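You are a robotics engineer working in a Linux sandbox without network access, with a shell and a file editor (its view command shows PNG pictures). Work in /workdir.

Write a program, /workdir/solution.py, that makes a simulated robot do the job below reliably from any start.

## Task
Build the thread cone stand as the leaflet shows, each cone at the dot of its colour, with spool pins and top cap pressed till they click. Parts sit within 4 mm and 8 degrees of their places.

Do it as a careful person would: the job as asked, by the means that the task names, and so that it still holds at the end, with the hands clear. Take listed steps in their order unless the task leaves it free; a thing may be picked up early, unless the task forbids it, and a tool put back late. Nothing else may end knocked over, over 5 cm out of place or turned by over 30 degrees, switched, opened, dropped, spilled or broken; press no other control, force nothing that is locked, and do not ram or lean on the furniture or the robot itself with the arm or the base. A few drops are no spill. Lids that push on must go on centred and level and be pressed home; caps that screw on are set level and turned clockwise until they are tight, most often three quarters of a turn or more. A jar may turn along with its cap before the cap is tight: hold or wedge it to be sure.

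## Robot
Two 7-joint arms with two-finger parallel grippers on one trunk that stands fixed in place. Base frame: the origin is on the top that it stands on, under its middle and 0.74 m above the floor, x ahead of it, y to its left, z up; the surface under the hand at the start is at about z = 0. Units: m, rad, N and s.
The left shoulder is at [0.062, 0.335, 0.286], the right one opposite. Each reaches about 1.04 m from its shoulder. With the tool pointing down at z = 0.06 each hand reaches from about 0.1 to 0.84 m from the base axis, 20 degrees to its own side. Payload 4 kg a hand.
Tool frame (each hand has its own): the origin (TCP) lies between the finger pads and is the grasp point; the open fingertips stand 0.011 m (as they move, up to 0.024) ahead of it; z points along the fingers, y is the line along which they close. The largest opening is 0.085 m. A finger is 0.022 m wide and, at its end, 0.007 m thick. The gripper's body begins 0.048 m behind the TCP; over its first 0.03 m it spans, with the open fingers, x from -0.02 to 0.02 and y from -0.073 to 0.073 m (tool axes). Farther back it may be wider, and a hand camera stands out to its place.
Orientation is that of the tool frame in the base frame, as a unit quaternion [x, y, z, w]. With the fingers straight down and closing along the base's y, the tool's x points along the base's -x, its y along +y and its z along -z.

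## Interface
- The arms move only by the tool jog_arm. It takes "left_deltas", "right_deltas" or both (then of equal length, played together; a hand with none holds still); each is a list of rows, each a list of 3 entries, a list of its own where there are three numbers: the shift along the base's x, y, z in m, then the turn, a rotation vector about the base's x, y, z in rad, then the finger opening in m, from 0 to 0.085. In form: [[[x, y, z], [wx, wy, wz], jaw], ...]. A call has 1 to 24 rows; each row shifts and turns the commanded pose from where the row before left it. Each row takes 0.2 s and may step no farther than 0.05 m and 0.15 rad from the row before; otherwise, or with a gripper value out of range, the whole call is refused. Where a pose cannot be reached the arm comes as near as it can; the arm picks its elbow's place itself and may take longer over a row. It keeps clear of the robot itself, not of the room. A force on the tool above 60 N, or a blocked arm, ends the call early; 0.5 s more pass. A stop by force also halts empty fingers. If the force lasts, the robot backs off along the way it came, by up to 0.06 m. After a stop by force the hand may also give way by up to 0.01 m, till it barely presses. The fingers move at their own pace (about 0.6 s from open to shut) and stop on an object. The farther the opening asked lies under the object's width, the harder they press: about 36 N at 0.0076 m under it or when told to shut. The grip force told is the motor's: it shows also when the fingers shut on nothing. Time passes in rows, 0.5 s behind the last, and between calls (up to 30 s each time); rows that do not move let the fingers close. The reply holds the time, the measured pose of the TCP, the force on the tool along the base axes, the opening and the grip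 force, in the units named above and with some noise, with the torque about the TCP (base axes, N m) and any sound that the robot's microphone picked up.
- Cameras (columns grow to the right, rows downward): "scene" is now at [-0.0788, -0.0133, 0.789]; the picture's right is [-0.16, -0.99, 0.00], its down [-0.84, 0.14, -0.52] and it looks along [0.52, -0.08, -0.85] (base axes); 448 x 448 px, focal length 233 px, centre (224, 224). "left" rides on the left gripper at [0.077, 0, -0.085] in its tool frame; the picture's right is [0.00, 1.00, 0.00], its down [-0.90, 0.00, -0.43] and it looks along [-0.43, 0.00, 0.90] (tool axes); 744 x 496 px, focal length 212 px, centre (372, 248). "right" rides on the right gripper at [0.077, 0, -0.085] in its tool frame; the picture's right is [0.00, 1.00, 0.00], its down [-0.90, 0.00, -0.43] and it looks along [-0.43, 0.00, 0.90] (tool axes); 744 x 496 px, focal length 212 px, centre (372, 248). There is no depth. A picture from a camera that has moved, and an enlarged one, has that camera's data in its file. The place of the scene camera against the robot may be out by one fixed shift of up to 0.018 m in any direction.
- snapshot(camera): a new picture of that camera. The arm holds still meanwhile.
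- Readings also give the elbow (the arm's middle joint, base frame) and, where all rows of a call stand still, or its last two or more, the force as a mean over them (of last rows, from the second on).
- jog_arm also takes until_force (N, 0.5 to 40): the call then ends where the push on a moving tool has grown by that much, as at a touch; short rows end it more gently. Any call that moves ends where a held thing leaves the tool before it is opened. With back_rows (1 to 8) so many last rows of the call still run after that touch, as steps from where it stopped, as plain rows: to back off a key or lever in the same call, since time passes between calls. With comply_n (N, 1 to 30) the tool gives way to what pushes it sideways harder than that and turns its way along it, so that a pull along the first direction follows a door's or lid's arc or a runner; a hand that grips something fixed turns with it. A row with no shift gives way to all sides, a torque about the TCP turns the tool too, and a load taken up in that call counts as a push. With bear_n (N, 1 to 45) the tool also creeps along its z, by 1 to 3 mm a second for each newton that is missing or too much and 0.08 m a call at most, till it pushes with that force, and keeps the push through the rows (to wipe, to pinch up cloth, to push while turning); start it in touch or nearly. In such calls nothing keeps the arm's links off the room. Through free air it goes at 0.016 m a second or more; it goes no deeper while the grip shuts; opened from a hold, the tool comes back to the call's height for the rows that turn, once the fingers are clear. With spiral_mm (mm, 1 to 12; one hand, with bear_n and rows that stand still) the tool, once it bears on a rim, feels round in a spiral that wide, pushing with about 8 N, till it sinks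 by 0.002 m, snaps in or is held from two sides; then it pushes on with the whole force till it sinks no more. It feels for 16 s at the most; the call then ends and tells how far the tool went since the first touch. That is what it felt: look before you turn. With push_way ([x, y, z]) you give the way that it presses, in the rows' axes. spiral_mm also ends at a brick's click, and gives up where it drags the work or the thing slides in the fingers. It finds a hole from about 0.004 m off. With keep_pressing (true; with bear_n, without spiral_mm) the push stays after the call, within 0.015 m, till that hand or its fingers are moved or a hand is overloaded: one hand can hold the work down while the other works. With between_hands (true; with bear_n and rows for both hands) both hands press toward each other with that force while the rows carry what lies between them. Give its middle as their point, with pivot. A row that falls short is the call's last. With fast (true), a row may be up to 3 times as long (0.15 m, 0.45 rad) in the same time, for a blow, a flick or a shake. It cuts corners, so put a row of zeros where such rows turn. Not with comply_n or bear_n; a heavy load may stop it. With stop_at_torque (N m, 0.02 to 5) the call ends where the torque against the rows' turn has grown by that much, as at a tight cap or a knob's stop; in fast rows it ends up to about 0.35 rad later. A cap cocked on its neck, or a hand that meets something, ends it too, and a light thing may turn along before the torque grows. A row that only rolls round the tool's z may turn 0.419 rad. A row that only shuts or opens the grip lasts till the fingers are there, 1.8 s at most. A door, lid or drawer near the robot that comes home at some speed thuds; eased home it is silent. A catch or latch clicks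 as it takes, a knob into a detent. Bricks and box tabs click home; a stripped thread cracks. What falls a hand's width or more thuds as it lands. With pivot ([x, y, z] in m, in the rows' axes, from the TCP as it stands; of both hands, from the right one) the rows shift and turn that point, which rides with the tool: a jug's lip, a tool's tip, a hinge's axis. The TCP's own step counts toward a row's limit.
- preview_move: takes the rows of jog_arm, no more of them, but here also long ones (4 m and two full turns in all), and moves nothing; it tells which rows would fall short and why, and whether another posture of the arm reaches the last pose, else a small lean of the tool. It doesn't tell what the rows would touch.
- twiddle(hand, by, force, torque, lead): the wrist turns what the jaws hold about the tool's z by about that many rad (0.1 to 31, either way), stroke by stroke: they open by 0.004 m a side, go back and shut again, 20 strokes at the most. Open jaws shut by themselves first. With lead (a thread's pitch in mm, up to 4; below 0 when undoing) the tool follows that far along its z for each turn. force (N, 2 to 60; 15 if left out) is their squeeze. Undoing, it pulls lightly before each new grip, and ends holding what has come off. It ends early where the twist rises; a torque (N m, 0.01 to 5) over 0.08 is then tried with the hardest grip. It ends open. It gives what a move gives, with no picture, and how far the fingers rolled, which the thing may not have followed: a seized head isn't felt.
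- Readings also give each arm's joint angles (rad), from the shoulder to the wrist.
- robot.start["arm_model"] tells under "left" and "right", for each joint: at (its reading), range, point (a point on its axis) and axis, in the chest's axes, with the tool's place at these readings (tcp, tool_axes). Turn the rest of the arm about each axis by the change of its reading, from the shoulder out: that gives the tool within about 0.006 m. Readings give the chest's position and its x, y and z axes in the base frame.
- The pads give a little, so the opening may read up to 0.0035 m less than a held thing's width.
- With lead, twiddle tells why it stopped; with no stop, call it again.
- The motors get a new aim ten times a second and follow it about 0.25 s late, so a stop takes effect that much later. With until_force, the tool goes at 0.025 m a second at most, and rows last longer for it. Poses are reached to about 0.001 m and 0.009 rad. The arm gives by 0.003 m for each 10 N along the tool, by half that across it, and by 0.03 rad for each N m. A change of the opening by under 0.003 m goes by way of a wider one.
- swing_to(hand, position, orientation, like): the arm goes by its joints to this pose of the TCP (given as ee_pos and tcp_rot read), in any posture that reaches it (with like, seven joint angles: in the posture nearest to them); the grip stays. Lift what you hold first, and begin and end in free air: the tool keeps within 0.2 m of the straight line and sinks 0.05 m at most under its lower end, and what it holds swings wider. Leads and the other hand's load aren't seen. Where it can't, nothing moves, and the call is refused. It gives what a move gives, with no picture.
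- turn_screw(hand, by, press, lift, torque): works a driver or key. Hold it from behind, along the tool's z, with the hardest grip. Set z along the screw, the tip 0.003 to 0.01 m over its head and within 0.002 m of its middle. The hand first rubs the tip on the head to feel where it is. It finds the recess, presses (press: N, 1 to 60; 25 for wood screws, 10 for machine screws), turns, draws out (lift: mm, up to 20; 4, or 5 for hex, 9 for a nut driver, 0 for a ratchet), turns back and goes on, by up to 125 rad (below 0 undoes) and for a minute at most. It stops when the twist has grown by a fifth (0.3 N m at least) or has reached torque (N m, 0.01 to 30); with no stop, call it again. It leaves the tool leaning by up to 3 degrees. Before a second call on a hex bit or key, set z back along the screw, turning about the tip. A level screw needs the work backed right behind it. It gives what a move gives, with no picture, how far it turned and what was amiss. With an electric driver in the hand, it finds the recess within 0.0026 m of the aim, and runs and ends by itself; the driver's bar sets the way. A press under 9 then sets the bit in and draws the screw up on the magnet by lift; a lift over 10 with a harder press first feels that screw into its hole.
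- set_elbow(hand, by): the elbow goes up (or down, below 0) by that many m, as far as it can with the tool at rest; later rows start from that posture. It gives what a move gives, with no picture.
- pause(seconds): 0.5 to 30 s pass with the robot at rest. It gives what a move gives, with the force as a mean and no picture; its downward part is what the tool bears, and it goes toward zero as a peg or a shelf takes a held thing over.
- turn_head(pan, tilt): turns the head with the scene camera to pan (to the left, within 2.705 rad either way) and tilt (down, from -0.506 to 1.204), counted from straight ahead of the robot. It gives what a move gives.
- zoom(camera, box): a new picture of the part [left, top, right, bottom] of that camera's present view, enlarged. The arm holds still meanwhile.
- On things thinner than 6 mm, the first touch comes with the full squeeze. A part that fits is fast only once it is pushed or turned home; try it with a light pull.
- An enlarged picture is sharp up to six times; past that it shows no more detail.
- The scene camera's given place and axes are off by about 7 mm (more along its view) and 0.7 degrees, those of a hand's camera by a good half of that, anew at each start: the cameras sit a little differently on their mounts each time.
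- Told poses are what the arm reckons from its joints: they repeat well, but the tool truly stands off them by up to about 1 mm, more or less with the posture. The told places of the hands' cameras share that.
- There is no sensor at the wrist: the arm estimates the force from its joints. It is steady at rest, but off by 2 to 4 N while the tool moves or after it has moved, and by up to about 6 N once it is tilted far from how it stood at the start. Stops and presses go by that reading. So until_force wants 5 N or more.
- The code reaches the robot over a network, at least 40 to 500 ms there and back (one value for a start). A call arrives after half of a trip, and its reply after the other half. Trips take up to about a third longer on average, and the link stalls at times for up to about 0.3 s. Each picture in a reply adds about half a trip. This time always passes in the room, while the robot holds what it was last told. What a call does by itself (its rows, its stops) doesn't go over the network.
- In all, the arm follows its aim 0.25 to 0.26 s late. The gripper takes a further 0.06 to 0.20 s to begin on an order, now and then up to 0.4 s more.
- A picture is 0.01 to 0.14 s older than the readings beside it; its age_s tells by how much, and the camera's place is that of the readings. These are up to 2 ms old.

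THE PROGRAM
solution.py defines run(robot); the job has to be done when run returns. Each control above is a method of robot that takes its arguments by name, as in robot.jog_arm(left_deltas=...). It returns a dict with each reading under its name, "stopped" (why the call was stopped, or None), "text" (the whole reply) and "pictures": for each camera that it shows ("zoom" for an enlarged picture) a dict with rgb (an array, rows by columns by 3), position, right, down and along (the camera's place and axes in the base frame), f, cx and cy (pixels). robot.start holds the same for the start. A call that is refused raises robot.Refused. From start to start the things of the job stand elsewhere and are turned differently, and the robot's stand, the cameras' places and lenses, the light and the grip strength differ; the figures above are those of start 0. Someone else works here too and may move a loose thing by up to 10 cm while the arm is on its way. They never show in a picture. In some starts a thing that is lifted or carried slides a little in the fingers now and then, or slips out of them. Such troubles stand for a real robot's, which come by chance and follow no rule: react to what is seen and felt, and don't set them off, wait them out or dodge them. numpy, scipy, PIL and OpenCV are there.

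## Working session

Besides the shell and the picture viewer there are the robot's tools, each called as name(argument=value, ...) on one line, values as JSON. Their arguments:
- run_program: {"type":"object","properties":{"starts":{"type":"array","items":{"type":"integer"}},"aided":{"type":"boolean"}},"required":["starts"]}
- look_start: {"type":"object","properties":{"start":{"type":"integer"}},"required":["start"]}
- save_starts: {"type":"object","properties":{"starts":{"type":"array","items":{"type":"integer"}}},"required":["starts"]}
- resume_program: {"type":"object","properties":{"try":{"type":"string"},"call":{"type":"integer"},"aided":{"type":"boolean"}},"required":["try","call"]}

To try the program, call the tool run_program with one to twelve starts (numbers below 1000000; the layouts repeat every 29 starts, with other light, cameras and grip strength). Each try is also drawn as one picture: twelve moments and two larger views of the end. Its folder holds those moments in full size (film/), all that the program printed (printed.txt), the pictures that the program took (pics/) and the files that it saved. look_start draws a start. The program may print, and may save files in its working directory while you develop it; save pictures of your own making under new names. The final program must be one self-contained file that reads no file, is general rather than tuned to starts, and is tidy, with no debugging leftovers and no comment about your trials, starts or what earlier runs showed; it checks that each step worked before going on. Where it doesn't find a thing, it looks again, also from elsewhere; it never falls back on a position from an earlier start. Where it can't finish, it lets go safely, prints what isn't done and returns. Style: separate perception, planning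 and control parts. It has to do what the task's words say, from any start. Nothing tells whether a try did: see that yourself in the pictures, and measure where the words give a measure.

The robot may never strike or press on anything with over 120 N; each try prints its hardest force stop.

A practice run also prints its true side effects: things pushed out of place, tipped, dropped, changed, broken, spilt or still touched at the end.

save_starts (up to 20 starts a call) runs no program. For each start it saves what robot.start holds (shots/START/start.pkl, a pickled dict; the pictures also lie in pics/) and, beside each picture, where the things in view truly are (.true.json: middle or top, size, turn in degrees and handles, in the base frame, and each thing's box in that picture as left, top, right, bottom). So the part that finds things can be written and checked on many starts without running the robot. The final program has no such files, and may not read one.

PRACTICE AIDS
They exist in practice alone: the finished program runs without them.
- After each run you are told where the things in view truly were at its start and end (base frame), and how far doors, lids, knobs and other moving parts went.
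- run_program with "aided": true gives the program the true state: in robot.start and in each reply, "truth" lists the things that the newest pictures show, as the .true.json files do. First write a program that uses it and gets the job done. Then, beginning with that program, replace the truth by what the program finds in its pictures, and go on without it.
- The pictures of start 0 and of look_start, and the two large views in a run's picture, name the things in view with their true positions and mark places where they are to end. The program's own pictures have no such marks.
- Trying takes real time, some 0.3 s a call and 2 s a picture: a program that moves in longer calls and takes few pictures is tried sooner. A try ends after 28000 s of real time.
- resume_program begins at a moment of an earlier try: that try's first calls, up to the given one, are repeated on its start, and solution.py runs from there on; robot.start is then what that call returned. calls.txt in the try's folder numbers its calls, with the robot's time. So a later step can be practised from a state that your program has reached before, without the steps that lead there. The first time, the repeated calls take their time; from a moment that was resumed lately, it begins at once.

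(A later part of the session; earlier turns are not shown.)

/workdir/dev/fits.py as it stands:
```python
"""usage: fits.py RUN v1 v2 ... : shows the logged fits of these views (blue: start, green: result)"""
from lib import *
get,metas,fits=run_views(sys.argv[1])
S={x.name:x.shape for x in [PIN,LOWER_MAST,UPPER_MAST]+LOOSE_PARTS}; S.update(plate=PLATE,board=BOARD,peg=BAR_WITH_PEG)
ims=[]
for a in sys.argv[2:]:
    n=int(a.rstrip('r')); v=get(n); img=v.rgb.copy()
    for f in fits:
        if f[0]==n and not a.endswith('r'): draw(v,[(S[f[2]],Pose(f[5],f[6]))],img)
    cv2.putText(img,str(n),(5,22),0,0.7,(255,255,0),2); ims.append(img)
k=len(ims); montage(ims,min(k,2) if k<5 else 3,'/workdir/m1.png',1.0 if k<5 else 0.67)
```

run_program(starts=[8,0,11,18,19,7,37,40])

```text
start 8: the program ran to its end; ended at 826 s after 453 calls; force stops 0; side effects: none; picture: runs/024_start8/film.png
truly, at the start (base frame, m): cone holder middle [0.244, 0.164, 0.023], turned 30.0 degrees; yellow thread cone middle [0.463, -0.309, 0.062], turned -117.0 degrees; cone holder middle [0.318, 0.251, 0.017], turned -85.0 degrees; red thread cone middle [0.358, -0.567, 0.056], turned 27.0 degrees; green thread cone middle [0.412, 0.191, 0.062], turned 22.0 degrees; cone holder middle [0.111, -0.17, 0.017], turned -26.0 degrees; blue thread cone middle [0.466, 0.085, 0.062], turned -90.0 degrees; lower mast middle [0.451, -0.095, 0.059], turned -90.0 degrees; mast joiner middle [0.206, 0.1, 0.03], turned -148.0 degrees; upper mast middle [0.451, -0.145, 0.058], turned -90.0 degrees; thread guide bar middle [0.216, -0.12, 0.011], turned -88.0 degrees; spool pin middle [0.451, 0.005, 0.051], turned -90.0 degrees; spool pin middle [0.451, -0.045, 0.051], turned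 -90.0 degrees; spool pin middle [0.451, -0.195, 0.051], turned -90.0 degrees; spool pin middle [0.451, -0.245, 0.051], turned -90.0 degrees; cone stand leaflet middle [0.654, -0.12, 0.133], turned -90.0 degrees
truly, at the end (base frame, m): yellow thread cone middle [0.332, -0.001, 0.08], turned -81.0 degrees; red thread cone middle [0.333, -0.072, 0.08], turned 116.0 degrees; green thread cone middle [0.331, -0.167, 0.08], turned -8.0 degrees; cone holder middle [0.332, -0.072, 0.041], turned -131.0 degrees; blue thread cone middle [0.332, -0.237, 0.08], turned -120.0 degrees; lower mast middle [0.331, -0.12, 0.077], turned -90.0 degrees; mast joiner middle [0.331, -0.12, 0.131], turned 180.0 degrees; thread guide bar middle [0.331, -0.12, 0.223], turned -90.0 degrees; top cap middle [0.331, -0.12, 0.238], turned -10.0 degrees
The stand is built.

start 0: the program ran to its end; ended at 858 s after 531 calls; force stops 0; side effects: none; picture: runs/024_start0/film.png
truly, at the start (base frame, m): cone holder middle [0.255, 0.198, 0.023], turned -165.0 degrees; yellow thread cone middle [0.435, -0.304, 0.062], turned 163.0 degrees; cone holder middle [0.284, 0.117, 0.023], turned 88.0 degrees; red thread cone middle [0.396, -0.418, 0.062], turned -90.0 degrees; cone holder middle [0.378, -0.53, 0.017], turned -156.0 degrees; green thread cone middle [0.414, 0.259, 0.056], turned -50.0 degrees; cone holder middle [0.218, -0.38, 0.023], turned -178.0 degrees; blue thread cone middle [0.43, 0.066, 0.062], turned -82.0 degrees; lower mast middle [0.451, -0.095, 0.059], turned -90.0 degrees; mast joiner middle [0.493, 0.217, 0.03], turned -80.0 degrees; upper mast middle [0.451, -0.145, 0.058], turned -90.0 degrees; thread guide bar middle [0.194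, -0.06, 0.011], turned -75.0 degrees; spool pin middle [0.451, 0.005, 0.051], turned -90.0 degrees; spool pin middle [0.451, -0.045, 0.051], turned -90.0 degrees; spool pin middle [0.451, -0.195, 0.051], turned -90.0 degrees; spool pin middle [0.451, -0.245, 0.051], turned -90.0 degrees
truly, at the end (base frame, m): yellow thread cone middle [0.331, 0.0, 0.08], turned -137.0 degrees; red thread cone middle [0.331, -0.07, 0.08], turned -61.0 degrees; green thread cone middle [0.332, -0.166, 0.08], turned -170.0 degrees; cone holder middle [0.331, -0.167, 0.041], turned -74.0 degrees; blue thread cone middle [0.333, -0.237, 0.08], turned -127.0 degrees; lower mast middle [0.331, -0.12, 0.077], turned -91.0 degrees; mast joiner middle [0.331, -0.12, 0.131], turned -91.0 degrees; upper mast middle [0.331, -0.12, 0.184], turned -92.0 degrees; thread guide bar middle [0.331, -0.12, 0.223], turned -92.0 degrees; top cap middle [0.331, -0.12, 0.238], turned 91.0 degrees
The stand is built.

start 11: the program ran to its end; ended at 947 s after 514 calls; force stops 0; side effects: none; picture: runs/024_start11/film.png
truly, at the start (base frame, m): cone holder middle [0.062, 0.132, 0.017], turned 64.0 degrees; yellow thread cone middle [0.43, -0.25, 0.062], turned -46.0 degrees; cone holder middle [0.227, 0.19, 0.023], turned 71.0 degrees; red thread cone middle [0.402, -0.384, 0.059], turned -106.0 degrees; cone holder middle [0.072, -0.073, 0.017], turned -131.0 degrees; green thread cone middle [0.359, 0.337, 0.06], turned -55.0 degrees; cone holder middle [0.204, -0.191, 0.023], turned -118.0 degrees; blue thread cone middle [0.466, 0.185, 0.062], turned -90.0 degrees; lower mast middle [0.451, 0.005, 0.059], turned -90.0 degrees; mast joiner middle [0.391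, 0.217, 0.03], turned 125.0 degrees; upper mast middle [0.451, -0.045, 0.058], turned -90.0 degrees; thread guide bar middle [0.409, -0.054, 0.011], turned 85.0 degrees; spool pin middle [0.451, 0.105, 0.051], turned -90.0 degrees; spool pin middle [0.451, 0.055, 0.051], turned -90.0 degrees; spool pin middle [0.451, -0.095, 0.051], turned -90.0 degrees; spool pin middle [0.451, -0.145, 0.051], turned -90.0 degrees
truly, at the end (base frame, m): yellow thread cone middle [0.332, 0.1, 0.08], turned -1.0 degrees; red thread cone middle [0.333, 0.028, 0.08], turned 29.0 degrees; green thread cone middle [0.332, -0.069, 0.08], turned -145.0 degrees; blue thread cone middle [0.333, -0.138, 0.08], turned -180.0 degrees; lower mast middle [0.331, -0.02, 0.077], turned -180.0 degrees; mast joiner middle [0.331, -0.02, 0.131], turned 90.0 degrees; upper mast middle [0.331, -0.02, 0.184], turned -90.0 degrees; thread guide bar middle [0.331, -0.02, 0.223], turned 90.0 degrees; top cap middle [0.331, -0.019, 0.239], turned 154.0 degrees
Not in place: top cap (no click heard).

start 18: the program ran to its end; ended at 1234 s after 726 calls; force stops 0; side effects: none; picture: runs/024_start18/film.png
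truly, at the start (base frame, m): cone holder middle [0.24, 0.249, 0.023], turned 106.0 degrees; yellow thread cone middle [0.508, -0.284, 0.062], turned 127.0 degrees; cone holder middle [0.365, 0.404, 0.017], turned 41.0 degrees; red thread cone middle [0.347, -0.326, 0.062], turned 10.0 degrees; cone holder middle [0.427, -0.245, 0.023], turned 23.0 degrees; green thread cone middle [0.411, 0.275, 0.062], turned -90.0 degrees; cone holder middle [0.498, -0.143, 0.023], turned 60.0 degrees; blue thread cone middle [0.441, 0.164, 0.062], turned 19.0 degrees; lower mast middle [0.451, 0.005, 0.059], turned -90.0 degrees; mast joiner middle [0.511, 0.259, 0.03], turned 176.0 degrees; upper mast middle [0.451, -0.045, 0.058], turned -90.0 degrees; thread guide bar middle [0.166, -0.087, 0.011], turned -117.0 degrees; spool pin middle [0.451, 0.105, 0.051], turned -90.0 degrees; spool pin middle [0.451, 0.055, 0.051], turned -90.0 degrees; spool pin middle [0.451, -0.095, 0.051], turned -90.0 degrees; spool pin middle [0.451, -0.145, 0.051], turned -90.0 degrees
truly, at the end (base frame, m): yellow thread cone middle [0.332, 0.098, 0.08], turned 172.0 degrees; red thread cone middle [0.331, 0.029, 0.08], turned 85.0 degrees; green thread cone middle [0.332, -0.068, 0.08], turned -180.0 degrees; blue thread cone middle [0.332, -0.138, 0.08], turned -10.0 degrees; mast joiner middle [0.331, -0.02, 0.131], turned 90.0 degrees; thread guide bar middle [0.331, -0.02, 0.223], turned -90.0 degrees; top cap middle [0.331, -0.02, 0.238], turned 113.0 degrees
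Trouble: the spool pin is not on its seat.
Trouble: the spool pin was not picked up.
The stand is built.

start 19: the program ran to its end; ended at 892 s after 476 calls; force stops 0; side effects: none; picture: runs/024_start19/film.png
truly, at the start (base frame, m): cone holder middle [0.26, 0.101, 0.017], turned 176.0 degrees; yellow thread cone middle [0.866, 0.189, 0.062], turned -121.0 degrees; cone holder middle [0.594, -0.059, 0.023], turned 14.0 degrees; red thread cone middle [0.948, 0.031, 0.062], turned -77.0 degrees; cone holder middle [0.581, 0.213, 0.023], turned -51.0 degrees; green thread cone middle [0.339, 0.087, 0.062], turned -72.0 degrees; cone holder middle [0.69, -0.207, 0.017], turned -78.0 degrees; blue thread cone middle [0.436, 0.13, 0.062], turned 7.0 degrees; lower mast middle [0.595, 0.151, 0.059], turned 0.0 degrees; mast joiner middle [0.576, -0.196, 0.024], turned -102.0 degrees; upper mast middle [0.645, 0.151, 0.058], turned 0.0 degrees; thread guide bar middle [0.366, -0.116, 0.011], turned 157.0 degrees; spool pin middle [0.495, 0.151, 0.051], turned 0.0 degrees; spool pin middle [0.545, 0.151, 0.051], turned 0.0 degrees; spool pin middle [0.695, 0.151, 0.051], turned 0.0 degrees; spool pin middle [0.745, 0.151, 0.051], turned 0.0 degrees
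truly, at the end (base frame, m): yellow thread cone middle [0.503, 0.031, 0.08], turned 177.0 degrees; red thread cone middle [0.572, 0.03, 0.08], turned 12.0 degrees; green thread cone middle [0.668, 0.032, 0.08], turned -163.0 degrees; blue thread cone middle [0.737, 0.03, 0.08], turned 7.0 degrees; lower mast middle [0.62, 0.031, 0.077], turned 0.0 degrees; thread guide bar middle [0.62, 0.032, 0.223], turned 0.0 degrees; top cap middle [0.62, 0.032, 0.238], turned -101.0 degrees
Trouble: the seat of the red cone was not made out.
The stand is built.

start 7: the program ran to its end; ended at 961 s after 491 calls; force stops 0; side effects: none; picture: runs/024_start7/film.png
truly, at the start (base frame, m): cone holder middle [0.328, 0.359, 0.023], turned -83.0 degrees; yellow thread cone middle [0.431, -0.291, 0.062], turned 151.0 degrees; cone holder middle [0.258, 0.376, 0.022], turned 6.0 degrees; red thread cone middle [0.341, -0.369, 0.056], turned 84.0 degrees; cone holder middle [0.171, -0.009, 0.023], turned 141.0 degrees; green thread cone middle [0.411, 0.325, 0.062], turned -90.0 degrees; cone holder middle [0.112, -0.172, 0.017], turned 11.0 degrees; blue thread cone middle [0.484, 0.237, 0.062], turned -176.0 degrees; lower mast middle [0.451, 0.055, 0.059], turned -90.0 degrees; mast joiner middle [0.115, 0.231, 0.024], turned 149.0 degrees; upper mast middle [0.451, 0.005, 0.058], turned -90.0 degrees; thread guide bar middle [0.24, 0.03, 0.011], turned -92.0 degrees; spool pin middle [0.451, 0.155, 0.051], turned -90.0 degrees; spool pin middle [0.451, 0.105, 0.051], turned -90.0 degrees; spool pin middle [0.451, -0.045, 0.051], turned -90.0 degrees; spool pin middle [0.451, -0.095, 0.051], turned -90.0 degrees
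truly, at the end (base frame, m): yellow thread cone middle [0.332, 0.147, 0.08], turned -148.0 degrees; red thread cone middle [0.332, 0.078, 0.08], turned 158.0 degrees; green thread cone middle [0.332, -0.019, 0.08], turned -150.0 degrees; blue thread cone middle [0.332, -0.089, 0.08], turned 112.0 degrees; mast joiner middle [0.331, 0.03, 0.131], turned 91.0 degrees; thread guide bar middle [0.331, 0.03, 0.223], turned -88.0 degrees; top cap middle [0.331, 0.03, 0.238], turned -23.0 degrees
Trouble: the blue cone slipped out of the fingers.
The stand is built.

start 37: the program ran to its end; ended at 1483 s after 807 calls; force stops 0; side effects: none; picture: runs/024_start37/film.png
truly, at the start (base frame, m): cone holder middle [0.244, 0.164, 0.023], turned 30.0 degrees; yellow thread cone middle [0.463, -0.309, 0.062], turned -117.0 degrees; cone holder middle [0.318, 0.251, 0.017], turned -85.0 degrees; red thread cone middle [0.358, -0.566, 0.056], turned 27.0 degrees; green thread cone middle [0.412, 0.191, 0.062], turned 22.0 degrees; cone holder middle [0.111, -0.169, 0.017], turned -26.0 degrees; blue thread cone middle [0.466, 0.085, 0.062], turned -90.0 degrees; lower mast middle [0.451, -0.095, 0.059], turned -90.0 degrees; mast joiner middle [0.206, 0.1, 0.03], turned -148.0 degrees; upper mast middle [0.451, -0.145, 0.058], turned -90.0 degrees; thread guide bar middle [0.216, -0.12, 0.011], turned -88.0 degrees; spool pin middle [0.451, 0.005, 0.051], turned -90.0 degrees; spool pin middle [0.451, -0.045, 0.051], turned -90.0 degrees; spool pin middle [0.451, -0.195, 0.051], turned -90.0 degrees; spool pin middle [0.451, -0.245, 0.051], turned -90.0 degrees; cone stand base middle [0.327, -0.12, 0.028], turned -90.0 degrees
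truly, at the end (base frame, m): yellow thread cone middle [0.332, -0.001, 0.08], turned -73.0 degrees; red thread cone middle [0.33, -0.07, 0.08], turned -71.0 degrees; green thread cone middle [0.331, -0.166, 0.08], turned -8.0 degrees; blue thread cone middle [0.331, -0.238, 0.08], turned -45.0 degrees; lower mast middle [0.331, -0.12, 0.077], turned -180.0 degrees; mast joiner middle [0.331, -0.12, 0.131], turned -180.0 degrees; upper mast middle [0.331, -0.12, 0.184], turned -90.0 degrees; thread guide bar middle [0.331, -0.12, 0.223], turned -90.0 degrees; top cap middle [0.331, -0.12, 0.238], turned -166.0 degrees
Trouble: the cone holder slipped out of the fingers.
Trouble: the red cone slipped out of the fingers.
Trouble: the red cone did not go in.
Trouble: the seat of the red cone was not made out.
Trouble: the blue cone slipped out of the fingers.
Trouble: the top cap did not go in.
Trouble: the top cap did not go in.
The stand is built.

start 40: the program ran to its end; ended at 1081 s after 641 calls; force stops 0; side effects: none; picture: runs/024_start40/film.png
truly, at the start (base frame, m): cone holder middle [0.062, 0.132, 0.017], turned 64.0 degrees; yellow thread cone middle [0.43, -0.25, 0.062], turned -46.0 degrees; cone holder middle [0.227, 0.19, 0.023], turned 71.0 degrees; red thread cone middle [0.402, -0.384, 0.059], turned -106.0 degrees; cone holder middle [0.072, -0.073, 0.017], turned -131.0 degrees; green thread cone middle [0.359, 0.337, 0.06], turned -55.0 degrees; cone holder middle [0.204, -0.191, 0.023], turned -118.0 degrees; blue thread cone middle [0.466, 0.185, 0.062], turned -90.0 degrees; lower mast middle [0.451, 0.005, 0.059], turned -90.0 degrees; mast joiner middle [0.391, 0.217, 0.03], turned 125.0 degrees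; upper mast middle [0.451, -0.045, 0.058], turned -90.0 degrees; thread guide bar middle [0.409, -0.054, 0.011], turned 85.0 degrees; spool pin middle [0.451, 0.105, 0.051], turned -90.0 degrees; spool pin middle [0.451, 0.055, 0.051], turned -90.0 degrees; spool pin middle [0.451, -0.095, 0.051], turned -90.0 degrees; spool pin middle [0.451, -0.145, 0.051], turned -90.0 degrees
truly, at the end (base frame, m): yellow thread cone middle [0.332, 0.099, 0.08], turned -76.0 degrees; red thread cone middle [0.332, 0.028, 0.08], turned 32.0 degrees; green thread cone middle [0.332, -0.068, 0.08], turned -145.0 degrees; blue thread cone middle [0.331, -0.137, 0.08], turned -150.0 degrees; mast joiner middle [0.331, -0.021, 0.131], turned 90.0 degrees; upper mast middle [0.331, -0.02, 0.184], turned -90.0 degrees; thread guide bar middle [0.331, -0.02, 0.223], turned -90.0 degrees; top cap middle [0.331, -0.02, 0.238], turned -91.0 degrees
Trouble: the guide bar cannot be taken where it is.
Trouble: the guide bar cannot be taken where it is.
Trouble: the seat of the blue cone was not made out.
Trouble: the blue cone did not go in.
The stand is built.
```

```bash
cd /workdir; python3 dev/odd.py 024_start11 | cut -c1-190; grep -A22 "STEP top cap" runs/024_start11/log.txt | cut -c1-200 | tail -24
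```

```text
##### 024_start11
  [77s c57] survey cpu 16.8 board [0.3554 -0.0186 0. ] -1.579 scene [-11.1 50.6 8.3] ['yellow cone', 'red cone', 'green cone', 'blue cone']
[136s c82] == STEP spool pin -0.048
  [172s c101] feel 6 True [-0.5 -0.4 6.1] F [0.7, 0.6, -0.6]
  [175s c102] feel 10 True [-0. 0.1 3.3] F [0.5, 0.6, 0.9]
[181s c107] == STEP spool pin 0.048
  [217s c127] feel 6 True [-0.3 0.2 10.8] F [-1.5, -0.2, 2.8]
  [226s c131] feel 6 True [-0.7 -0.8 7.4] F [0.6, 1.1, 1.1]
  [229s c132] feel 10 True [-0.8 -1.2 3.3] F [1.2, 1.7, 1.5]
[235s c137] == STEP spool pin 0.118
  [274s c157] feel 10 True [0.2 -0.1 2.8] F [1.7, 0.1, 1.2]
[400s c228] == STEP cone holder 0.118
  [458s c258] set_down: SHOVE guide bar(0.410,-0.054,0.011 T0 r0.61)
  [499s c273] set_down: shoved guide bar(0.416,0.021,0.011 T0 r0.61)
  [517s c285] set_down left
[583s c321] == STEP red cone -0.048
  [610s c336] held v80 d [0.4 2.9 -0.3] rot [-1.4 -0.4 -0. ] sup 0.82
[748s c408] == STEP mast joiner 0
  [779s c426] feel 6 True [0.8 -0.3 18.5] F [0.4, 0.6, -2.3]
  [785s c427] feel 10 False [0.8 -0.5 -2.2] F [-1.1, 0.0, 6.7]
[868s c473] == STEP top cap 0
  [908s c493] held v118 d [0.2 0.4 1. ] rot [-0. 1.9 0.3] sup 0.64
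  [916s c496] feel 6 True [-0.3 -0.2 6.7] F [0.0, 0.9, 1.1]
  [919s c497] feel 10 False [0.5 -0.2 -1.5] F [0.5, 0.8, 8.3]
  [922s c498] feel 24 True [0.4 0.2 18.7] F [0.7, 0.2, 4.1]
[934s c507] == REVIEW
  [946s c514] PRINT Not in place: top cap (no click heard).
  [946s c514] end, cpu 92
[868s c473] == STEP top cap 0
[868s c473]   choose top cap(0.054,-0.208,0.011 T90 r0.81)  right cost 4.3 pitch -45 tooltilt 45 open 0.042 hold [16.2  0.  26.2]  cpu 1.0
[868s c473]   look right [ 0.051 -0.206  0.011]
[868s c473]   park left
[888s c482]   inspected v115 top cap(0.055,-0.211,0.010 T0 r0.74) cpu 0.2
[888s c482]   choose top cap(0.055,-0.211,0.010 T0 r0.74) insp right cost 2.6 pitch 35 tooltilt 35 open 0.042 hold [-4.8  0.  27.4]  cpu 0.8
[894s c486]    fit refit top cap v117 d [-0.7 -0.7 -0.5] rot [0. 0. 0.] sup 0.67 shown 1.00
[903s c490]   take True width 0.0216 q [ 1.1  0.7 -0.3  2.4  0.   0.7 -0.3]
[908s c493]    held v118 d [0.2 0.4 1. ] rot [-0.   1.9  0.3] sup 0.64
[908s c493]    fit sight_in peg v118 d [ 1.7 -0.3  0. ] rot [-0.   0.  -0.1] sup 0.58 shown 0.17
[916s c496]    feel 6 True [-0.3 -0.2  6.7] F [0.0, 0.9, 1.1]
[919s c497]    feel 10 False [ 0.5 -0.2 -1.5] F [0.5, 0.8, 8.3]
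[919s c497]   slide_in True q [ 0.6  0.6  0.1  1.4 -0.5  1.6 -0.7]
[922s c498]    feel 24 True [ 0.4  0.2 18.7] F [0.7, 0.2, 4.1]
[934s c507]    fit confirm top cap v119 d [-2.5  1.6  0.6] rot [0.1 0.1 0. ] sup 0.68 shown 1.00
[934s c507] == REVIEW
[934s c507]   look right [ 0.332 -0.02   0.13 ]
[936s c510]    fit refit yellow cone v120 d [-0.2  1.2 -0.3] rot [0.2 0.1 0. ] sup 0.81 shown 0.90
[936s c510]    fit refit top cap v120 d [ 0.5 -0.7 -0.3] rot [-0.  0. -0.] sup 0.74 shown 0.57
[936s c510]    fit refit guide bar v120 d [ 0.5  0.5 -0. ] rot [0.  0.  0.4] sup 0.83 shown 0.55
[936s c510]    fit refit yellow cone v120 d [ 0.4  1.5 -0.2] rot [ 0.2  0.1 -0. ] sup 0.78 shown 0.60
[936s c510]    fit refit yellow cone v120 d [ 2.2 -1.4 -0.1] rot [-0.2  0.1 -0. ] sup 0.82 shown 0.53
[936s c510]    fit refit yellow cone v120 d [ 2.  -0.7 -0.3] rot [-0.1  0.1 -0. ] sup 0.81 shown 0.89
```

```bash
cd /workdir; python3 dev/odd.py 024_start40 | cut -c1-190 | head -70; grep -n "guide bar" runs/024_start40/log.txt | cut -c1-170 | sed -n 2,14p
```

```text
##### 024_start40
  [80s c54] view_of [0.42 -0.02 0.01] v22
   [0.41 -0.06 0.01] v23   [0.42 0.02 0.01] v24   [0.42 0.06 0.01] v25  [104s c68] survey cpu 23.0 board [0.3551 -0.018 0. ] -1.578 scene [-30.5 40.2 24.1] ['yellow cone', 'red cone', 'green
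[104s c68] == STEP spool pin -0.118
  [137s c87] feel 6 True [-0.2 0.3 7.3] F [-1.0, 0.0, 2.2]
  [140s c88] feel 10 True [-0.3 0.1 3.3] F [-0.3, 0.3, 2.0]
  [142s c89] feel 24 True [0.3 -0.1 10.9] F [-0.9, 0.6, 2.0]
[400s c244] == STEP cone holder 0.118
  [456s c274] set_down: SHOVE guide bar(0.409,-0.053,0.011 T0 r0.63)
  [490s c288] set_down: shoved guide bar(0.415,0.023,0.011 T0 r0.63)
  [495s c292] set_down: SHOVE guide bar(0.415,0.018,0.011 T0 r0.70)
  [516s c302] set_down: shoved guide bar(0.421,0.096,0.011 T0 r0.70)
  [519s c306] set_down: SHOVE guide bar(0.420,0.092,0.011 T0 r0.68)
  [519s c306] forget guide bar(0.420,0.092,0.011 T0 r0.68)
  [519s c306] PRINT Trouble: the guide bar cannot be taken where it is.
  [524s c309] view_of [0.38 -0.02 0.01] v74
  [528s c313] set_down: SHOVE guide bar(0.420,0.091,0.011 T0 r0.64)
  [528s c313] forget guide bar(0.420,0.091,0.011 T0 r0.64)
  [528s c313] PRINT Trouble: the guide bar cannot be taken where it is.
[654s c384] == STEP blue cone 0.118
  [678s c399] held v99 d [3.5 -1. 25.8] rot [0.2 1.3 -0. ] sup 0.38
  [680s c402] held v100 d [-7.6 0.2 22.6] rot [0.1 -0.7 0.1] sup 0.40
  [682s c405] held v101 d [3.6 -0.7 25.1] rot [0.2 1.3 -0. ] sup 0.34
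  [684s c408] held v102 d [-6.6 0.4 23.4] rot [0. 0.1 0. ] sup 0.43
  [686s c409] PRINT Trouble: the seat of the blue cone was not made out.
[689s c412] == STEP blue cone 0.118
  [692s c415] held v104 d [2.9 -1.1 26.2] rot [0.2 1.3 -0. ] sup 0.34
  [694s c418] held v105 d [3.5 -1. 25.2] rot [0.2 1.2 -0. ] sup 0.33
  [700s c420] feel 6 True [1.1 -0.9 9.6] F [1.2, -1.1, 2.0]
  [703s c421] feel 10 True [0.7 -0.6 9.5] F [0.8, -1.2, 1.6]
  [703s c422] held v106 d [2.8 -1.1 26.2] rot [0.2 1.4 -0. ] sup 0.31
  [711s c425] feel 6 True [-0.6 0.5 10.1] F [2.6, -1.9, 0.8]
  [713s c426] feel 10 True [0.2 -0.4 9.7] F [1.6, -1.6, 1.0]
  [713s c427] held v107 d [4.2 -1. 25.7] rot [0.2 1.9 -0. ] sup 0.35
  [722s c431] feel 6 True [2.6 -1.5 9.6] F [-0.4, 0.3, 1.3]
  [724s c432] feel 10 True [2.5 -1.7 9.5] F [-0.3, 0.9, 1.9]
  [724s c433] held v108 d [-7.3 -0.2 21.3] rot [0.1 -0.6 0.2] sup 0.35
  [730s c436] feel 6 True [3.4 -1.3 44.4] F [-0.3, 0.9, -0.3]
  [741s c439] feel 10 True [3.1 -1.4 9.7] F [-1.0, 0.5, 1.3]
  [741s c440] held v109 d [1.4 -1.6 23.4] rot [0.3 0.7 -0. ] sup 0.34
  [748s c443] feel 6 True [4.3 -2.5 10.3] F [0.7, 0.7, 1.9]
  [751s c444] feel 10 True [4. -2.9 10.2] F [0.5, 0.8, 1.5]
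  [751s c445] held v110 d [0.9 -1.3 24.4] rot [0.3 0.6 -0. ] sup 0.34
  [756s c448] feel 6 True [-0.1 -1.6 44.2] F [0.2, 1.2, 0.9]
  [767s c451] feel 10 True [0.4 -1.4 9.8] F [2.3, 0.5, -0.2]
  [767s c452] held v111 d [2.6 -1.6 25.5] rot [0.4 1. -0. ] sup 0.35
  [774s c455] feel 6 True [1.5 0.1 10.1] F [-0.3, 0.7, 2.0]
  [776s c456] feel 10 True [1.4 0.1 10. ] F [-0.5, -0.1, 1.5]
  [776s c457] held v112 d [2.9 -1.6 25.7] rot [0.4 1.1 -0. ] sup 0.35
  [784s c460] feel 6 True [0.6 -1.6 9.9] F [0.8, 0.0, 1.8]
  [786s c461] feel 10 True [1. -1.9 10.1] F [-0.1, 0.3, 1.6]
  [786s c462] held v113 d [3. -1.5 25.9] rot [0.3 1.2 -0. ] sup 0.34
  [794s c465] feel 6 True [0.6 1.1 10.1] F [0.4, -0.4, 0.4]
  [796s c466] feel 10 True [0.7 1. 10.1] F [0.8, -3.1, -0.9]
  [796s c467] held v114 d [-11.8 -0.3 16.9] rot [-0. -3.2 -0. ] sup 0.36
  [798s c468] slide_in False q [0.9 0.6 -0.3 1.3 0.2 1.3 -0.7]
  [799s c469] set_down left
  [804s c472] held v115 d [-3.1 -0.4 27.3] rot [0.2 -0.1 -0. ] sup 0.36
  [809s c474] feel 5 True [-0.3 -0.2 13.9] F [0.9, 1.3, 0.4]
  [811s c475] feel 9 True [0. 0.6 13.6] F [0.2, 0.7, 0.2]
  [813s c477] PRINT Trouble: the blue cone did not go in.
[921s c544] == STEP upper mast 0
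  [943s c557] touch_down 1.8 gauge
[958s c566] == STEP guide bar 0
  [977s c578] set_down left
[1070s c634] == REVIEW
  [1080s c641] PRINT The stand is built.
  [1080s c641] end, cpu 133
133:[450s c270]   choose guide bar(0.410,-0.054,0.011 T0 r0.61)  right cost 8.1 pitch 0 tooltilt 0 open 0.025 hold [120.    0.   25.7] STAGE cpu 0.8
135:[456s c274]   inspected v67 guide bar(0.409,-0.053,0.011 T0 r0.63) cpu 0.7
136:[456s c274]   choose guide bar(0.409,-0.053,0.011 T0 r0.63) NO WAYS
137:[456s c274]   set_down: SHOVE guide bar(0.409,-0.053,0.011 T0 r0.63)
139:[490s c288]   set_down: shoved guide bar(0.415,0.023,0.011 T0 r0.63)
140:[490s c288]   choose guide bar(0.415,0.023,0.011 T0 r0.63)  left cost 8.0 pitch 24 tooltilt 24 open 0.036 hold [116.1   0.   28.4] STAGE cpu 0.9
142:[495s c292]   inspected v70 guide bar(0.415,0.018,0.011 T0 r0.70) cpu 0.8
143:[495s c292]   choose guide bar(0.415,0.018,0.011 T0 r0.70) NO WAYS
144:[495s c292]   set_down: SHOVE guide bar(0.415,0.018,0.011 T0 r0.70)
145:[516s c302]   set_down: shoved guide bar(0.421,0.096,0.011 T0 r0.70)
146:[516s c302]   choose guide bar(0.421,0.096,0.011 T0 r0.70) NO WAYS
148:[519s c306]   inspected v73 guide bar(0.420,0.092,0.011 T0 r0.68) cpu 0.7
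149:[519s c306]   choose guide bar(0.420,0.092,0.011 T0 r0.68) NO WAYS
```

```bash
cd /workdir; sed -n '492,508p' runs/024_start11/calls.txt | cut -c1-330; tail -30 runs/024_start11/printed.txt | cut -c1-600; grep -h -A9 "STEP top cap" runs/02[014]*/log.txt | grep -c . ; for f in runs/02[014]*/log.txt; do awk '/STEP top cap/{p=1} p&&/feel|heard|snap/' $f | sed 's/  */ /g; s/^\[[0-9]*s c[0-9]*\]//' | cut -c1-60 | head -6 | tr '\n' '|'; echo; done | cut -c1-260
```

```text
492 907.6 s jog_arm
493 907.8 s zoom
494 909.4 s jog_arm
495 913.5 s jog_arm
496 916.1 s jog_arm
497 919.3 s jog_arm
498 922.2 s jog_arm
499 924.4 s jog_arm
500 925.7 s jog_arm
501 926.8 s jog_arm
502 928.3 s jog_arm
503 928.6 s preview_move
504 929.7 s jog_arm
505 932.2 s jog_arm
506 933.5 s jog_arm
507 933.8 s zoom
508 934.5 s preview_move
Not in place: top cap (no click heard).
480
 feel 6 True [ 0.4 -0.4 0.8] F [0.9, 0.0, 2.1]| jog_arm {'until_force': 24} ['heard: snap']| feel 24 True [ 1.1 -0.8 13.6] F [0.6, 0.0, 2.9]|
 feel 6 True [ 0.3 -0.5 6.5] F [-0.9, -1.7, 2.4]| feel 10 True [0.7 0.2 2.4] F [-1.1, -1.2, 3.8]| feel 24 True [ 0. 0.5 14.5] F [-0.6, 0.7, 3.2]| jog_arm {} ['heard: snap']|
 feel 6 True [ 0.6 -1.1 0.7] F [0.5, 1.2, 0.6]| jog_arm {'until_force': 24} ['heard: snap']|
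 feel 6 True [-0. -0.6 0.5] F [-1.2, -1.0, 2.3]| jog_arm {'until_force': 24} ['heard: snap']|
 feel 6 True [ 0.5 -0.1 0.4] F [-0.7, 1.0, 2.0]| jog_arm {'until_force': 24} ['heard: snap']|
 feel 6 True [ 0.2 -0.6 0.8] F [-0.3, 1.4, 3.2]| jog_arm {'until_force': 24} ['heard: snap']|



 feel 6 True [0.2 0.6 2. ] F [0.6, 0.2, 1.8]| jog_arm {'until_force': 24} ['heard: snap']|
 feel 6 True [ 0.2 -0.5 1. ] F [2.2, 1.7, 1.1]| jog_arm {'until_force': 24} ['heard: snap']|
 feel 6 True [0.1 1.2 0.5] F [-0.7, 0.3, 1.1]| jog_arm {'until_force': 24} ['heard: snap']|
 feel 6 True [ 0.2 -0.6 0.7] F [-0.1, 0.6, 1.1]| jog_arm {'until_force': 24} ['heard: snap']|
 feel 6 True [0.6 0.8 6.3] F [-0.7, 3.5, 1.5]| feel 10 True [-0.7 -0.4 1.8] F [-0.8, 1.8, 2.1]| jog_arm {'until_force': 8} ['heard: snap']| feel 8 True [-0.2 0.6 5.6] F [-1.0, 2.5, 2.4]|
 feel 6 True [-0.4 0. 27.3] F [1.7, 1.2, 4.3]|
 feel 6 True [ 0.1 -0.1 0.7] F [-1.1, -2.7, 0.2]| jog_arm {'until_force': 24} ['heard: snap']|
 feel 5 True [0. 0. 4.8] F [2.0, -0.8, 2.3]| feel 5 True [-0.1 -0.6 4.3] F [-0.3, 1.0, 3.0]| feel 6 True [ 0.6 -0.1 -0. ] F [-0.2, -1.1, 2.3]| jog_arm {'until_force': 24} ['heard: snap']|
 feel 6 True [-0.3 -0.2 6.7] F [0.0, 0.9, 1.1]| feel 10 False [ 0.5 -0.2 -1.5] F [0.5, 0.8, 8.3]| feel 24 True [ 0.4 0.2 18.7] F [0.7, 0.2, 4.1]| PRINT Not in place: top cap (no click heard).|
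 feel 6 True [ 0.2 -0.3 1.4] F [0.1, -1.1, 2.0]| jog_arm {'until_force': 24} ['heard: snap']|
 feel 6 True [1. 0.7 1.3] F [-0.5, -2.6, 1.6]| jog_arm {'until_force': 24} ['heard: snap']|
 feel 5 True [-0.6 0.1 3.5] F [-4.2, -0.4, 0.8]| feel 6 True [ 0.1 0.8 11.9] F [0.3, 0.5, 1.3]| feel 10 True [ 0.2 0.4 11.8] F [0.4, 1.2, 1.9]| feel 6 True [ 1.1 -1.2 12.3] F [0.6, 0.7, 0.8]| feel 10 True [ 0.8 -0.6 12.3] F [0.7, 0.1, 1.2]| feel 6 True [-2. 2.
 feel 6 True [ 0.5 -0.1 1. ] F [1.1, -0.6, 0.3]| jog_arm {'until_force': 24} ['heard: snap']|
 feel 6 True [ 0.2 -0.6 0.3] F [0.1, -0.4, 3.6]| jog_arm {'until_force': 24} ['heard: snap']|
 feel 6 True [-0.2 0.5 0.7] F [-0.1, -0.9, 2.6]| jog_arm {'until_force': 24} ['heard: snap']| feel 24 True [ 0.1 0.8 13.4] F [-0.3, 0.4, 2.5]|
```

```bash
cd /workdir/dev; python3 fits.py 024_start11 115 117 118 119 118r 119r
```

```text
(no output)
```

View /workdir/m1.png

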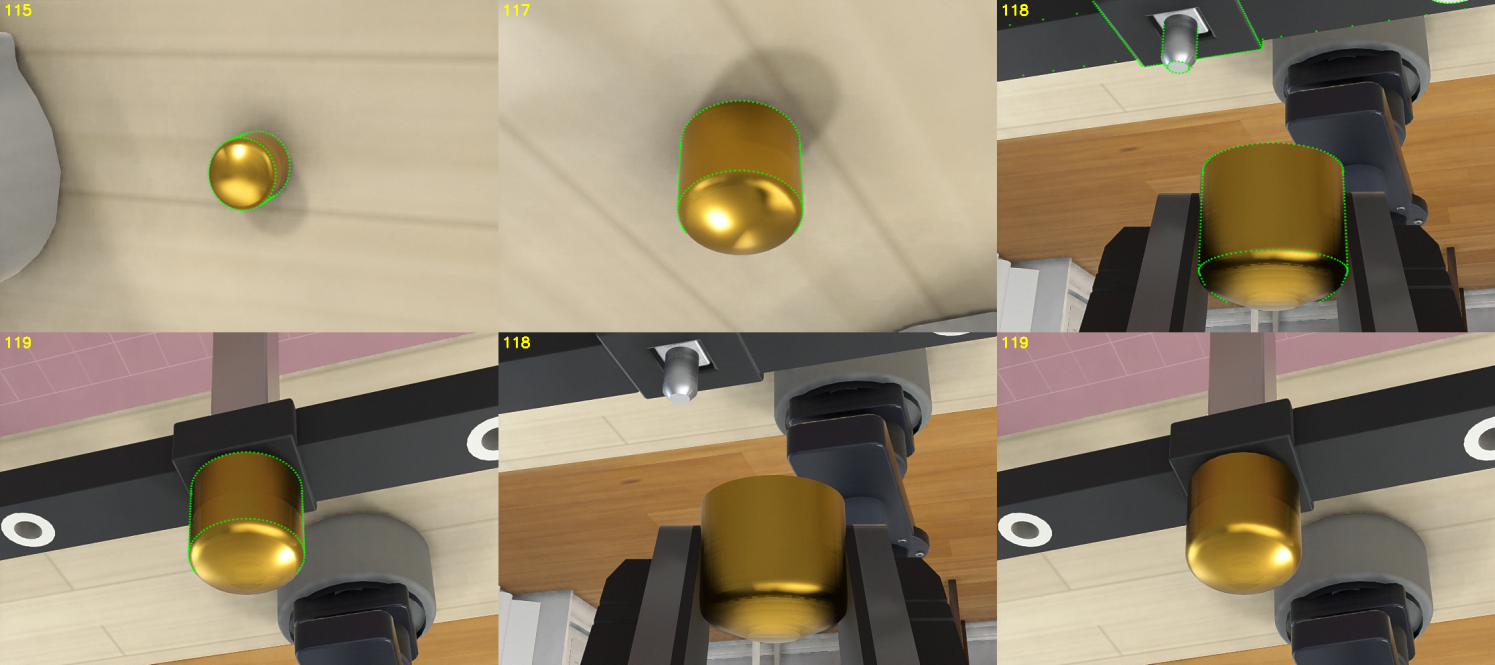

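```bash
cd /workdir; python3 dev/odd.py 024_start37 | cut -c1-150 | awk '!/feel (6|10) True/ || n++<6' | head -90
```

```text
##### 024_start37
  [72s c52] survey cpu 12.3 board [0.3552 -0.1211 0. ] -1.568 scene [8.8 41.3 0.4] ['yellow cone', 'red cone', 'green cone', 'blue cone']
[174s c100] == STEP spool pin 0.048
  [210s c119] feel 6 True [0.2 -0.3 11.1] F [-1.6, -0.2, 1.1]
[271s c152] == STEP cone holder -0.118
  [296s c166] jog_arm {} ['heard: thud', 'stopped in row 13 (right hand): the held thing left the tool; the commanded pose is now the measured one']
  [299s c168] PRINT Trouble: the cone holder slipped out of the fingers.
[299s c168] == STEP cone holder -0.118
  [302s c171] view_of [0.33 0.04 0.01] v42
[462s c260] == STEP yellow cone -0.118
  [488s c275] held v71 d [0.3 0.1 4.5] rot [-0.1 0.1 -0. ] sup 0.80
[499s c280] == STEP red cone -0.048
  [523s c294] jog_arm {} ['heard: thud', 'stopped in row 11 (right hand): the held thing left the tool; the commanded pose is now the measured one']
  [526s c296] PRINT Trouble: the red cone slipped out of the fingers.
[526s c296] == STEP red cone -0.048
  [528s c299] view_of [0.38 -0.4 0.01] v77
  [569s c321] held v82 d [1. 1.4 -0.8] rot [-0. -2.3 -1.1] sup 0.37
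  [577s c323] feel 6 True [-0.5 0.4 6.3] F [-2.4, -0.3, 2.1]
  [579s c324] feel 10 True [0.1 -0.3 6. ] F [-3.3, -0.2, 1.8]
  [579s c325] held v83 d [2.3 -0.1 -0.4] rot [0.2 -1.4 0.1] sup 0.25
  [587s c328] feel 6 True [0.6 -0.7 6. ] F [-3.6, 0.4, 1.2]
  [590s c329] feel 10 True [1.6 -1.4 6. ] F [-4.0, 0.8, 2.1]
  [590s c330] held v84 d [1.4 -0.5 1.2] rot [0.3 -1.1 0.1] sup 0.26
  [598s c333] feel 6 True [-0.9 1.1 6.2] F [-2.0, 0.7, 1.4]
  [600s c335] held v85 d [2. -0.2 0.6] rot [-0.2 -0.8 -0.3] sup 0.26
  [612s c340] held v86 d [2.6 -0.1 2.7] rot [0.1 1.5 0.1] sup 0.23
  [628s c346] held v87 d [1.3 -0. 1.5] rot [0.1 1. 0. ] sup 0.20
  [638s c351] held v88 d [2. -0. 1.3] rot [0. 1.3 0. ] sup 0.21
  [650s c356] held v89 d [1.6 -0.2 1.6] rot [0. 1.4 0. ] sup 0.19
  [661s c361] held v90 d [1.1 -0.3 2.1] rot [0. 0.8 0. ] sup 0.22
  [671s c366] held v91 d [5.9 -0.1 -2.7] rot [-0. -2.2 -0.1] sup 0.38
  [674s c367] slide_in False q [-0.4 0.8 -0.9 1.8 -0.2 1.1 2. ]
  [675s c368] PRINT Trouble: the red cone did not go in.
[680s c372] == STEP red cone -0.048
  [684s c375] held v93 d [7. 0.2 -2.8] rot [-0.2 -0. -0. ] sup 0.23
  [688s c378] held v94 d [2.5 -0.1 0. ] rot [-0. -0.9 -0. ] sup 0.23
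  [692s c381] held v95 d [1.7 0.2 0.7] rot [-0.3 -1. -0.4] sup 0.24
  [696s c384] held v96 d [1.2 -0.2 1.3] rot [-0.1 -1.1 -0.2] sup 0.25
  [698s c385] set_down right
  [704s c388] held v97 d [1.5 -0.1 1.6] rot [0. 1.1 0. ] sup 0.22
  [715s c393] PRINT Trouble: the seat of the red cone was not made out.
[719s c396] == STEP red cone -0.048
  [744s c412] held v103 d [-0.5 -0.7 7.5] rot [0.1 -0.2 -0. ] sup 0.79
[790s c437] == STEP blue cone 0.118
  [813s c451] jog_arm {} ['heard: thud', 'stopped in row 13 (right hand): the held thing left the tool; the commanded pose is now the measured one']
  [816s c453] PRINT Trouble: the blue cone slipped out of the fingers.
[816s c453] == STEP blue cone 0.118
  [818s c456] view_of [0.38 -0.12 0.01] v115
   [0.34 -0.16 0.03] v116   [0.34 -0.08 0.03] v117[868s c484] == STEP lower mast 0
  [892s c496] touch_down 11.4 gauge
[1052s c577] == STEP top cap 0
  [1096s c595] set_down right
  [1154s c624] held v154 d [-1.2 -0.8 1.2] rot [0.3 -2.8 0.4] sup 0.68
  [1165s c630] held v155 d [-1.5 -0.8 2.1] rot [0.2 -2.5 0.5] sup 0.68
  [1176s c636] held v156 d [-2.3 -0.5 3.4] rot [0.1 -1. 0.5] sup 0.65
  [1188s c642] held v157 d [-1.1 -0.8 1.3] rot [0. -1.6 0. ] sup 0.65
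  [1199s c648] held v158 d [-1.4 -1. 1.7] rot [0.2 -2.6 0.4] sup 0.66
  [1221s c660] held v160 d [-1.6 -0.9 2.1] rot [0.2 -2.9 0.4] sup 0.70
  [1245s c673] held v162 d [-1.6 -0.7 1.7] rot [0.1 -2.7 0.3] sup 0.67
  [1248s c675] slide_in False q [0.9 0.2 -0.3 1.8 0.6 1.4 0.9]
  [1250s c676] PRINT Trouble: the top cap did not go in.
[1253s c679] == STEP top cap 0
  [1278s c693] held v166 d [-1.8 -0.8 2.2] rot [0.2 -2.6 0.4] sup 0.69
  [1361s c738] slide_in False q [0.9 0.3 -0.3 1.7 0.5 1.5 0.8]
  [1362s c739] set_down right
  [1362s c740] preview: right hand would fall short: row 16, 17 (row 16: the arm would meet the other arm; short by 0.01 m and 0.0 rad; no clear postu
  [1362s c741] preview: right hand would fall short: row 23, 24 (row 23: the arm would meet the other arm; short by 0.007 m and 0.0 rad; no clear post
  [1362s c742] preview: right hand would fall short: row 23, 24 (row 23: the arm would meet the other arm; short by 0.011 m and 0.0 rad; no clear post
  [1376s c748] feel 5 True [-0.2 0.6 8.2] F [1.4, 0.2, -0.8]
  [1379s c750] PRINT Trouble: the top cap did not go in.
[1383s c753] == STEP top cap 0
  [1404s c765] set_down right
  [1462s c793] feel 24 True [0.3 -0.3 13.9] F [-3.3, -1.1, 3.4]
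[1465s c796] == REVIEW
  [1483s c807] PRINT The stand is built.
  [1483s c807] end, cpu 140
```

```bash
cd /workdir; python3 dev/odd.py 024_start18 | cut -c1-170 | head -60;  python3 dev/odd.py 024_start19 | cut -c1-150 | head -30
```

```text
##### 024_start18
  [63s c50] survey cpu 13.7 board [0.3557 -0.0191 0. ] -1.581 scene [0.3 34.3 3.9] ['yellow cone', 'red cone', 'green cone', 'blue cone']
[63s c50] == STEP spool pin -0.118
  [79s c53] forget blue cone(0.442,0.163,0.062 T0 r0.85)
  [92s c62] touch_down 25.3 gauge
  [94s c65] held v24 d [1.8 0.6 -0. ] rot [-0.1 -0.1 0. ] sup 0.13
  [116s c78] fit confirm spool pin v25 d [1.2 -0.7 0.1] rot [-0. 0. 0.] sup 0.06 shown 0.90
  [120s c81] fit confirm spool pin v26 d [-0.1 -0.9 -0.2] rot [0.1 -0. -0. ] sup 0.28 shown 1.00
  [124s c84] fit confirm spool pin v27 d [-1.2 -0.2 0.6] rot [-0.2 -0. 0. ] sup 0.10 shown 0.82
  [124s c84] PRINT Trouble: the spool pin is not on its seat.
[128s c87] == STEP spool pin -0.118
  [146s c96] view_of [0.34 0.1 0.03] v29
   [0.42 0.1 0.01] v30[232s c147] == STEP spool pin 0.048
  [286s c179] feel 6 True [-0.4 0.3 6.5] F [1.3, 0.2, -0.9]
  [288s c180] feel 10 True [0.2 0.3 2.8] F [2.7, 1.9, 1.8]
[295s c186] == STEP spool pin 0.118
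  [398s c241] set_down right
  [442s c262] forget guide bar(0.166,-0.087,0.011 T0 r0.61)
  [442s c262] take False width 0.0288 q [0.2 0.6 0.1 2. -0.7 0.7 -1.2]
  [459s c270] view_of [0.17 -0.1 0.01] v68
   [0.18 -0.06 0.01] v69   [0.13 -0.14 0.01] v70   [0.22 0.02 0.01] v71  [487s c286] forget guide bar(0.166,-0.088,0.011 T2 r0.70)
  [487s c286] take False width 0.0288 q [0.2 0.6 0.1 2. -0.7 0.7 -1.2]
  [510s c300] view_of [0.17 -0.1 0.01] v73
   [0.18 -0.06 0.01] v74   [0.13 -0.14 0.01] v75   [0.29 -0.1 0.03] v76  [539s c319] forget guide bar(0.166,-0.088,0.011 T0 r0.70)
  [539s c319] take False width 0.0288 q [0.2 0.6 0.2 2. -0.7 0.7 -1.2]
  [556s c327] view_of [0.17 -0.1 0.01] v78
   [0.18 -0.06 0.01] v79   [0.13 -0.14 0.01] v80   [0.29 -0.1 0.03] v81  [584s c343] forget guide bar(0.167,-0.088,0.011 T0 r0.69)
  [584s c343] take False width 0.0288 q [0.2 0.6 0.2 2. -0.7 0.7 -1.2]
  [584s c343] PRINT Trouble: the spool pin was not picked up.
[584s c343] == STEP spool pin 0.118
  [606s c354] view_of [0.17 -0.1 0.01] v83
   [0.18 -0.06 0.01] v84   [0.13 -0.14 0.01] v85   [0.29 -0.1 0.03] v86  [632s c370] forget guide bar(0.171,-0.079,0.011 T0 r0.54) ghost
  [640s c375] set_down left
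[974s c573] == STEP blue cone 0.118
  [979s c576] forget blue cone(0.399,0.181,0.062 T0 r0.85)
[1010s c598] == STEP lower mast 0
  [1013s c602] fit refit lower mast v146 d [1.1 -3.3 0.1] rot [0. 0.1 -0.4] sup 0.73 shown 0.80
  [1037s c614] held v147 d [-3.4 1.4 -0.3] rot [-0.2 -0.3 -0. ] sup 0.72
[1220s c717] == REVIEW
  [1234s c726] PRINT The stand is built.
  [1234s c726] end, cpu 171
##### 024_start19
  [82s c58] forget cone holder(1.183,0.216,0.018 T96 r0.47) ghost
  [82s c58] survey cpu 26.5 board [0.6213 0.0556 -0. ] 0.013 scene [-16.1 -44. -24.2] ['yellow cone', 'red cone', 'green cone', 'blue cone']
[150s c82] == STEP spool pin -0.048
  [187s c101] feel 6 True [-0. 0.3 11.3] F [2.6, -2.5, 0.5]
[445s c240] == STEP yellow cone -0.118
  [487s c263] held v72 d [-2.3 0.1 4. ] rot [-0.1 -2.4 -0.3] sup 0.74
[498s c268] == STEP red cone -0.048
  [539s c287] held v78 d [-5.4 -2.3 6.6] rot [0.3 0.8 0.2] sup 0.26
  [543s c290] held v79 d [-8.1 -1.4 8.1] rot [0.5 -1.9 -0.1] sup 0.30
  [546s c293] held v80 d [-6.5 -1.8 7.4] rot [0.7 0.6 -0.3] sup 0.28
  [550s c296] held v81 d [2.7 -2.2 0.2] rot [1.2 -0.1 -0.1] sup 0.28
  [552s c297] PRINT Trouble: the seat of the red cone was not made out.
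[556s c300] == STEP red cone -0.048
  [560s c303] held v83 d [-0.5 -2.2 2.5] rot [0.6 0.9 0.7] sup 0.31
  [562s c306] held v84 d [-2.6 -2.4 4.1] rot [0.4 1.2 0.5] sup 0.27
  [566s c309] held v85 d [0.4 -2.4 2.2] rot [0.6 0.9 0.7] sup 0.31
  [576s c312] feel 10 True [0.4 -0.1 4.6] F [0.4, -1.2, 0.8]
[651s c355] == STEP lower mast 0
  [687s c374] feel 6 True [0.3 0.6 23.1] F [-0.5, -2.4, 0.6]
  [694s c376] feel 10 False [0.5 0.6 -0.1] F [-0.6, -1.1, 7.3]
[698s c379] == STEP mast joiner 0
  [730s c397] feel 6 True [0.3 0.2 18.7] F [0.9, -0.8, 1.1]
  [736s c398] feel 10 False [0.3 0.3 -1.8] F [-1.0, -2.3, 5.3]
[739s c401] == STEP upper mast 0
  [764s c414] touch_down 1.9 gauge
[782s c423] == STEP guide bar 0
  [810s c440] held v117 d [1.7 -0.7 2.9] rot [0. -0.2 -0. ] sup 0.85
  [810s c440] fit sight_in upper mast v117 d [-3.1 0. 0. ] rot [0. 0. -0.1] sup 0.72 shown 0.81
[880s c470] == REVIEW
```

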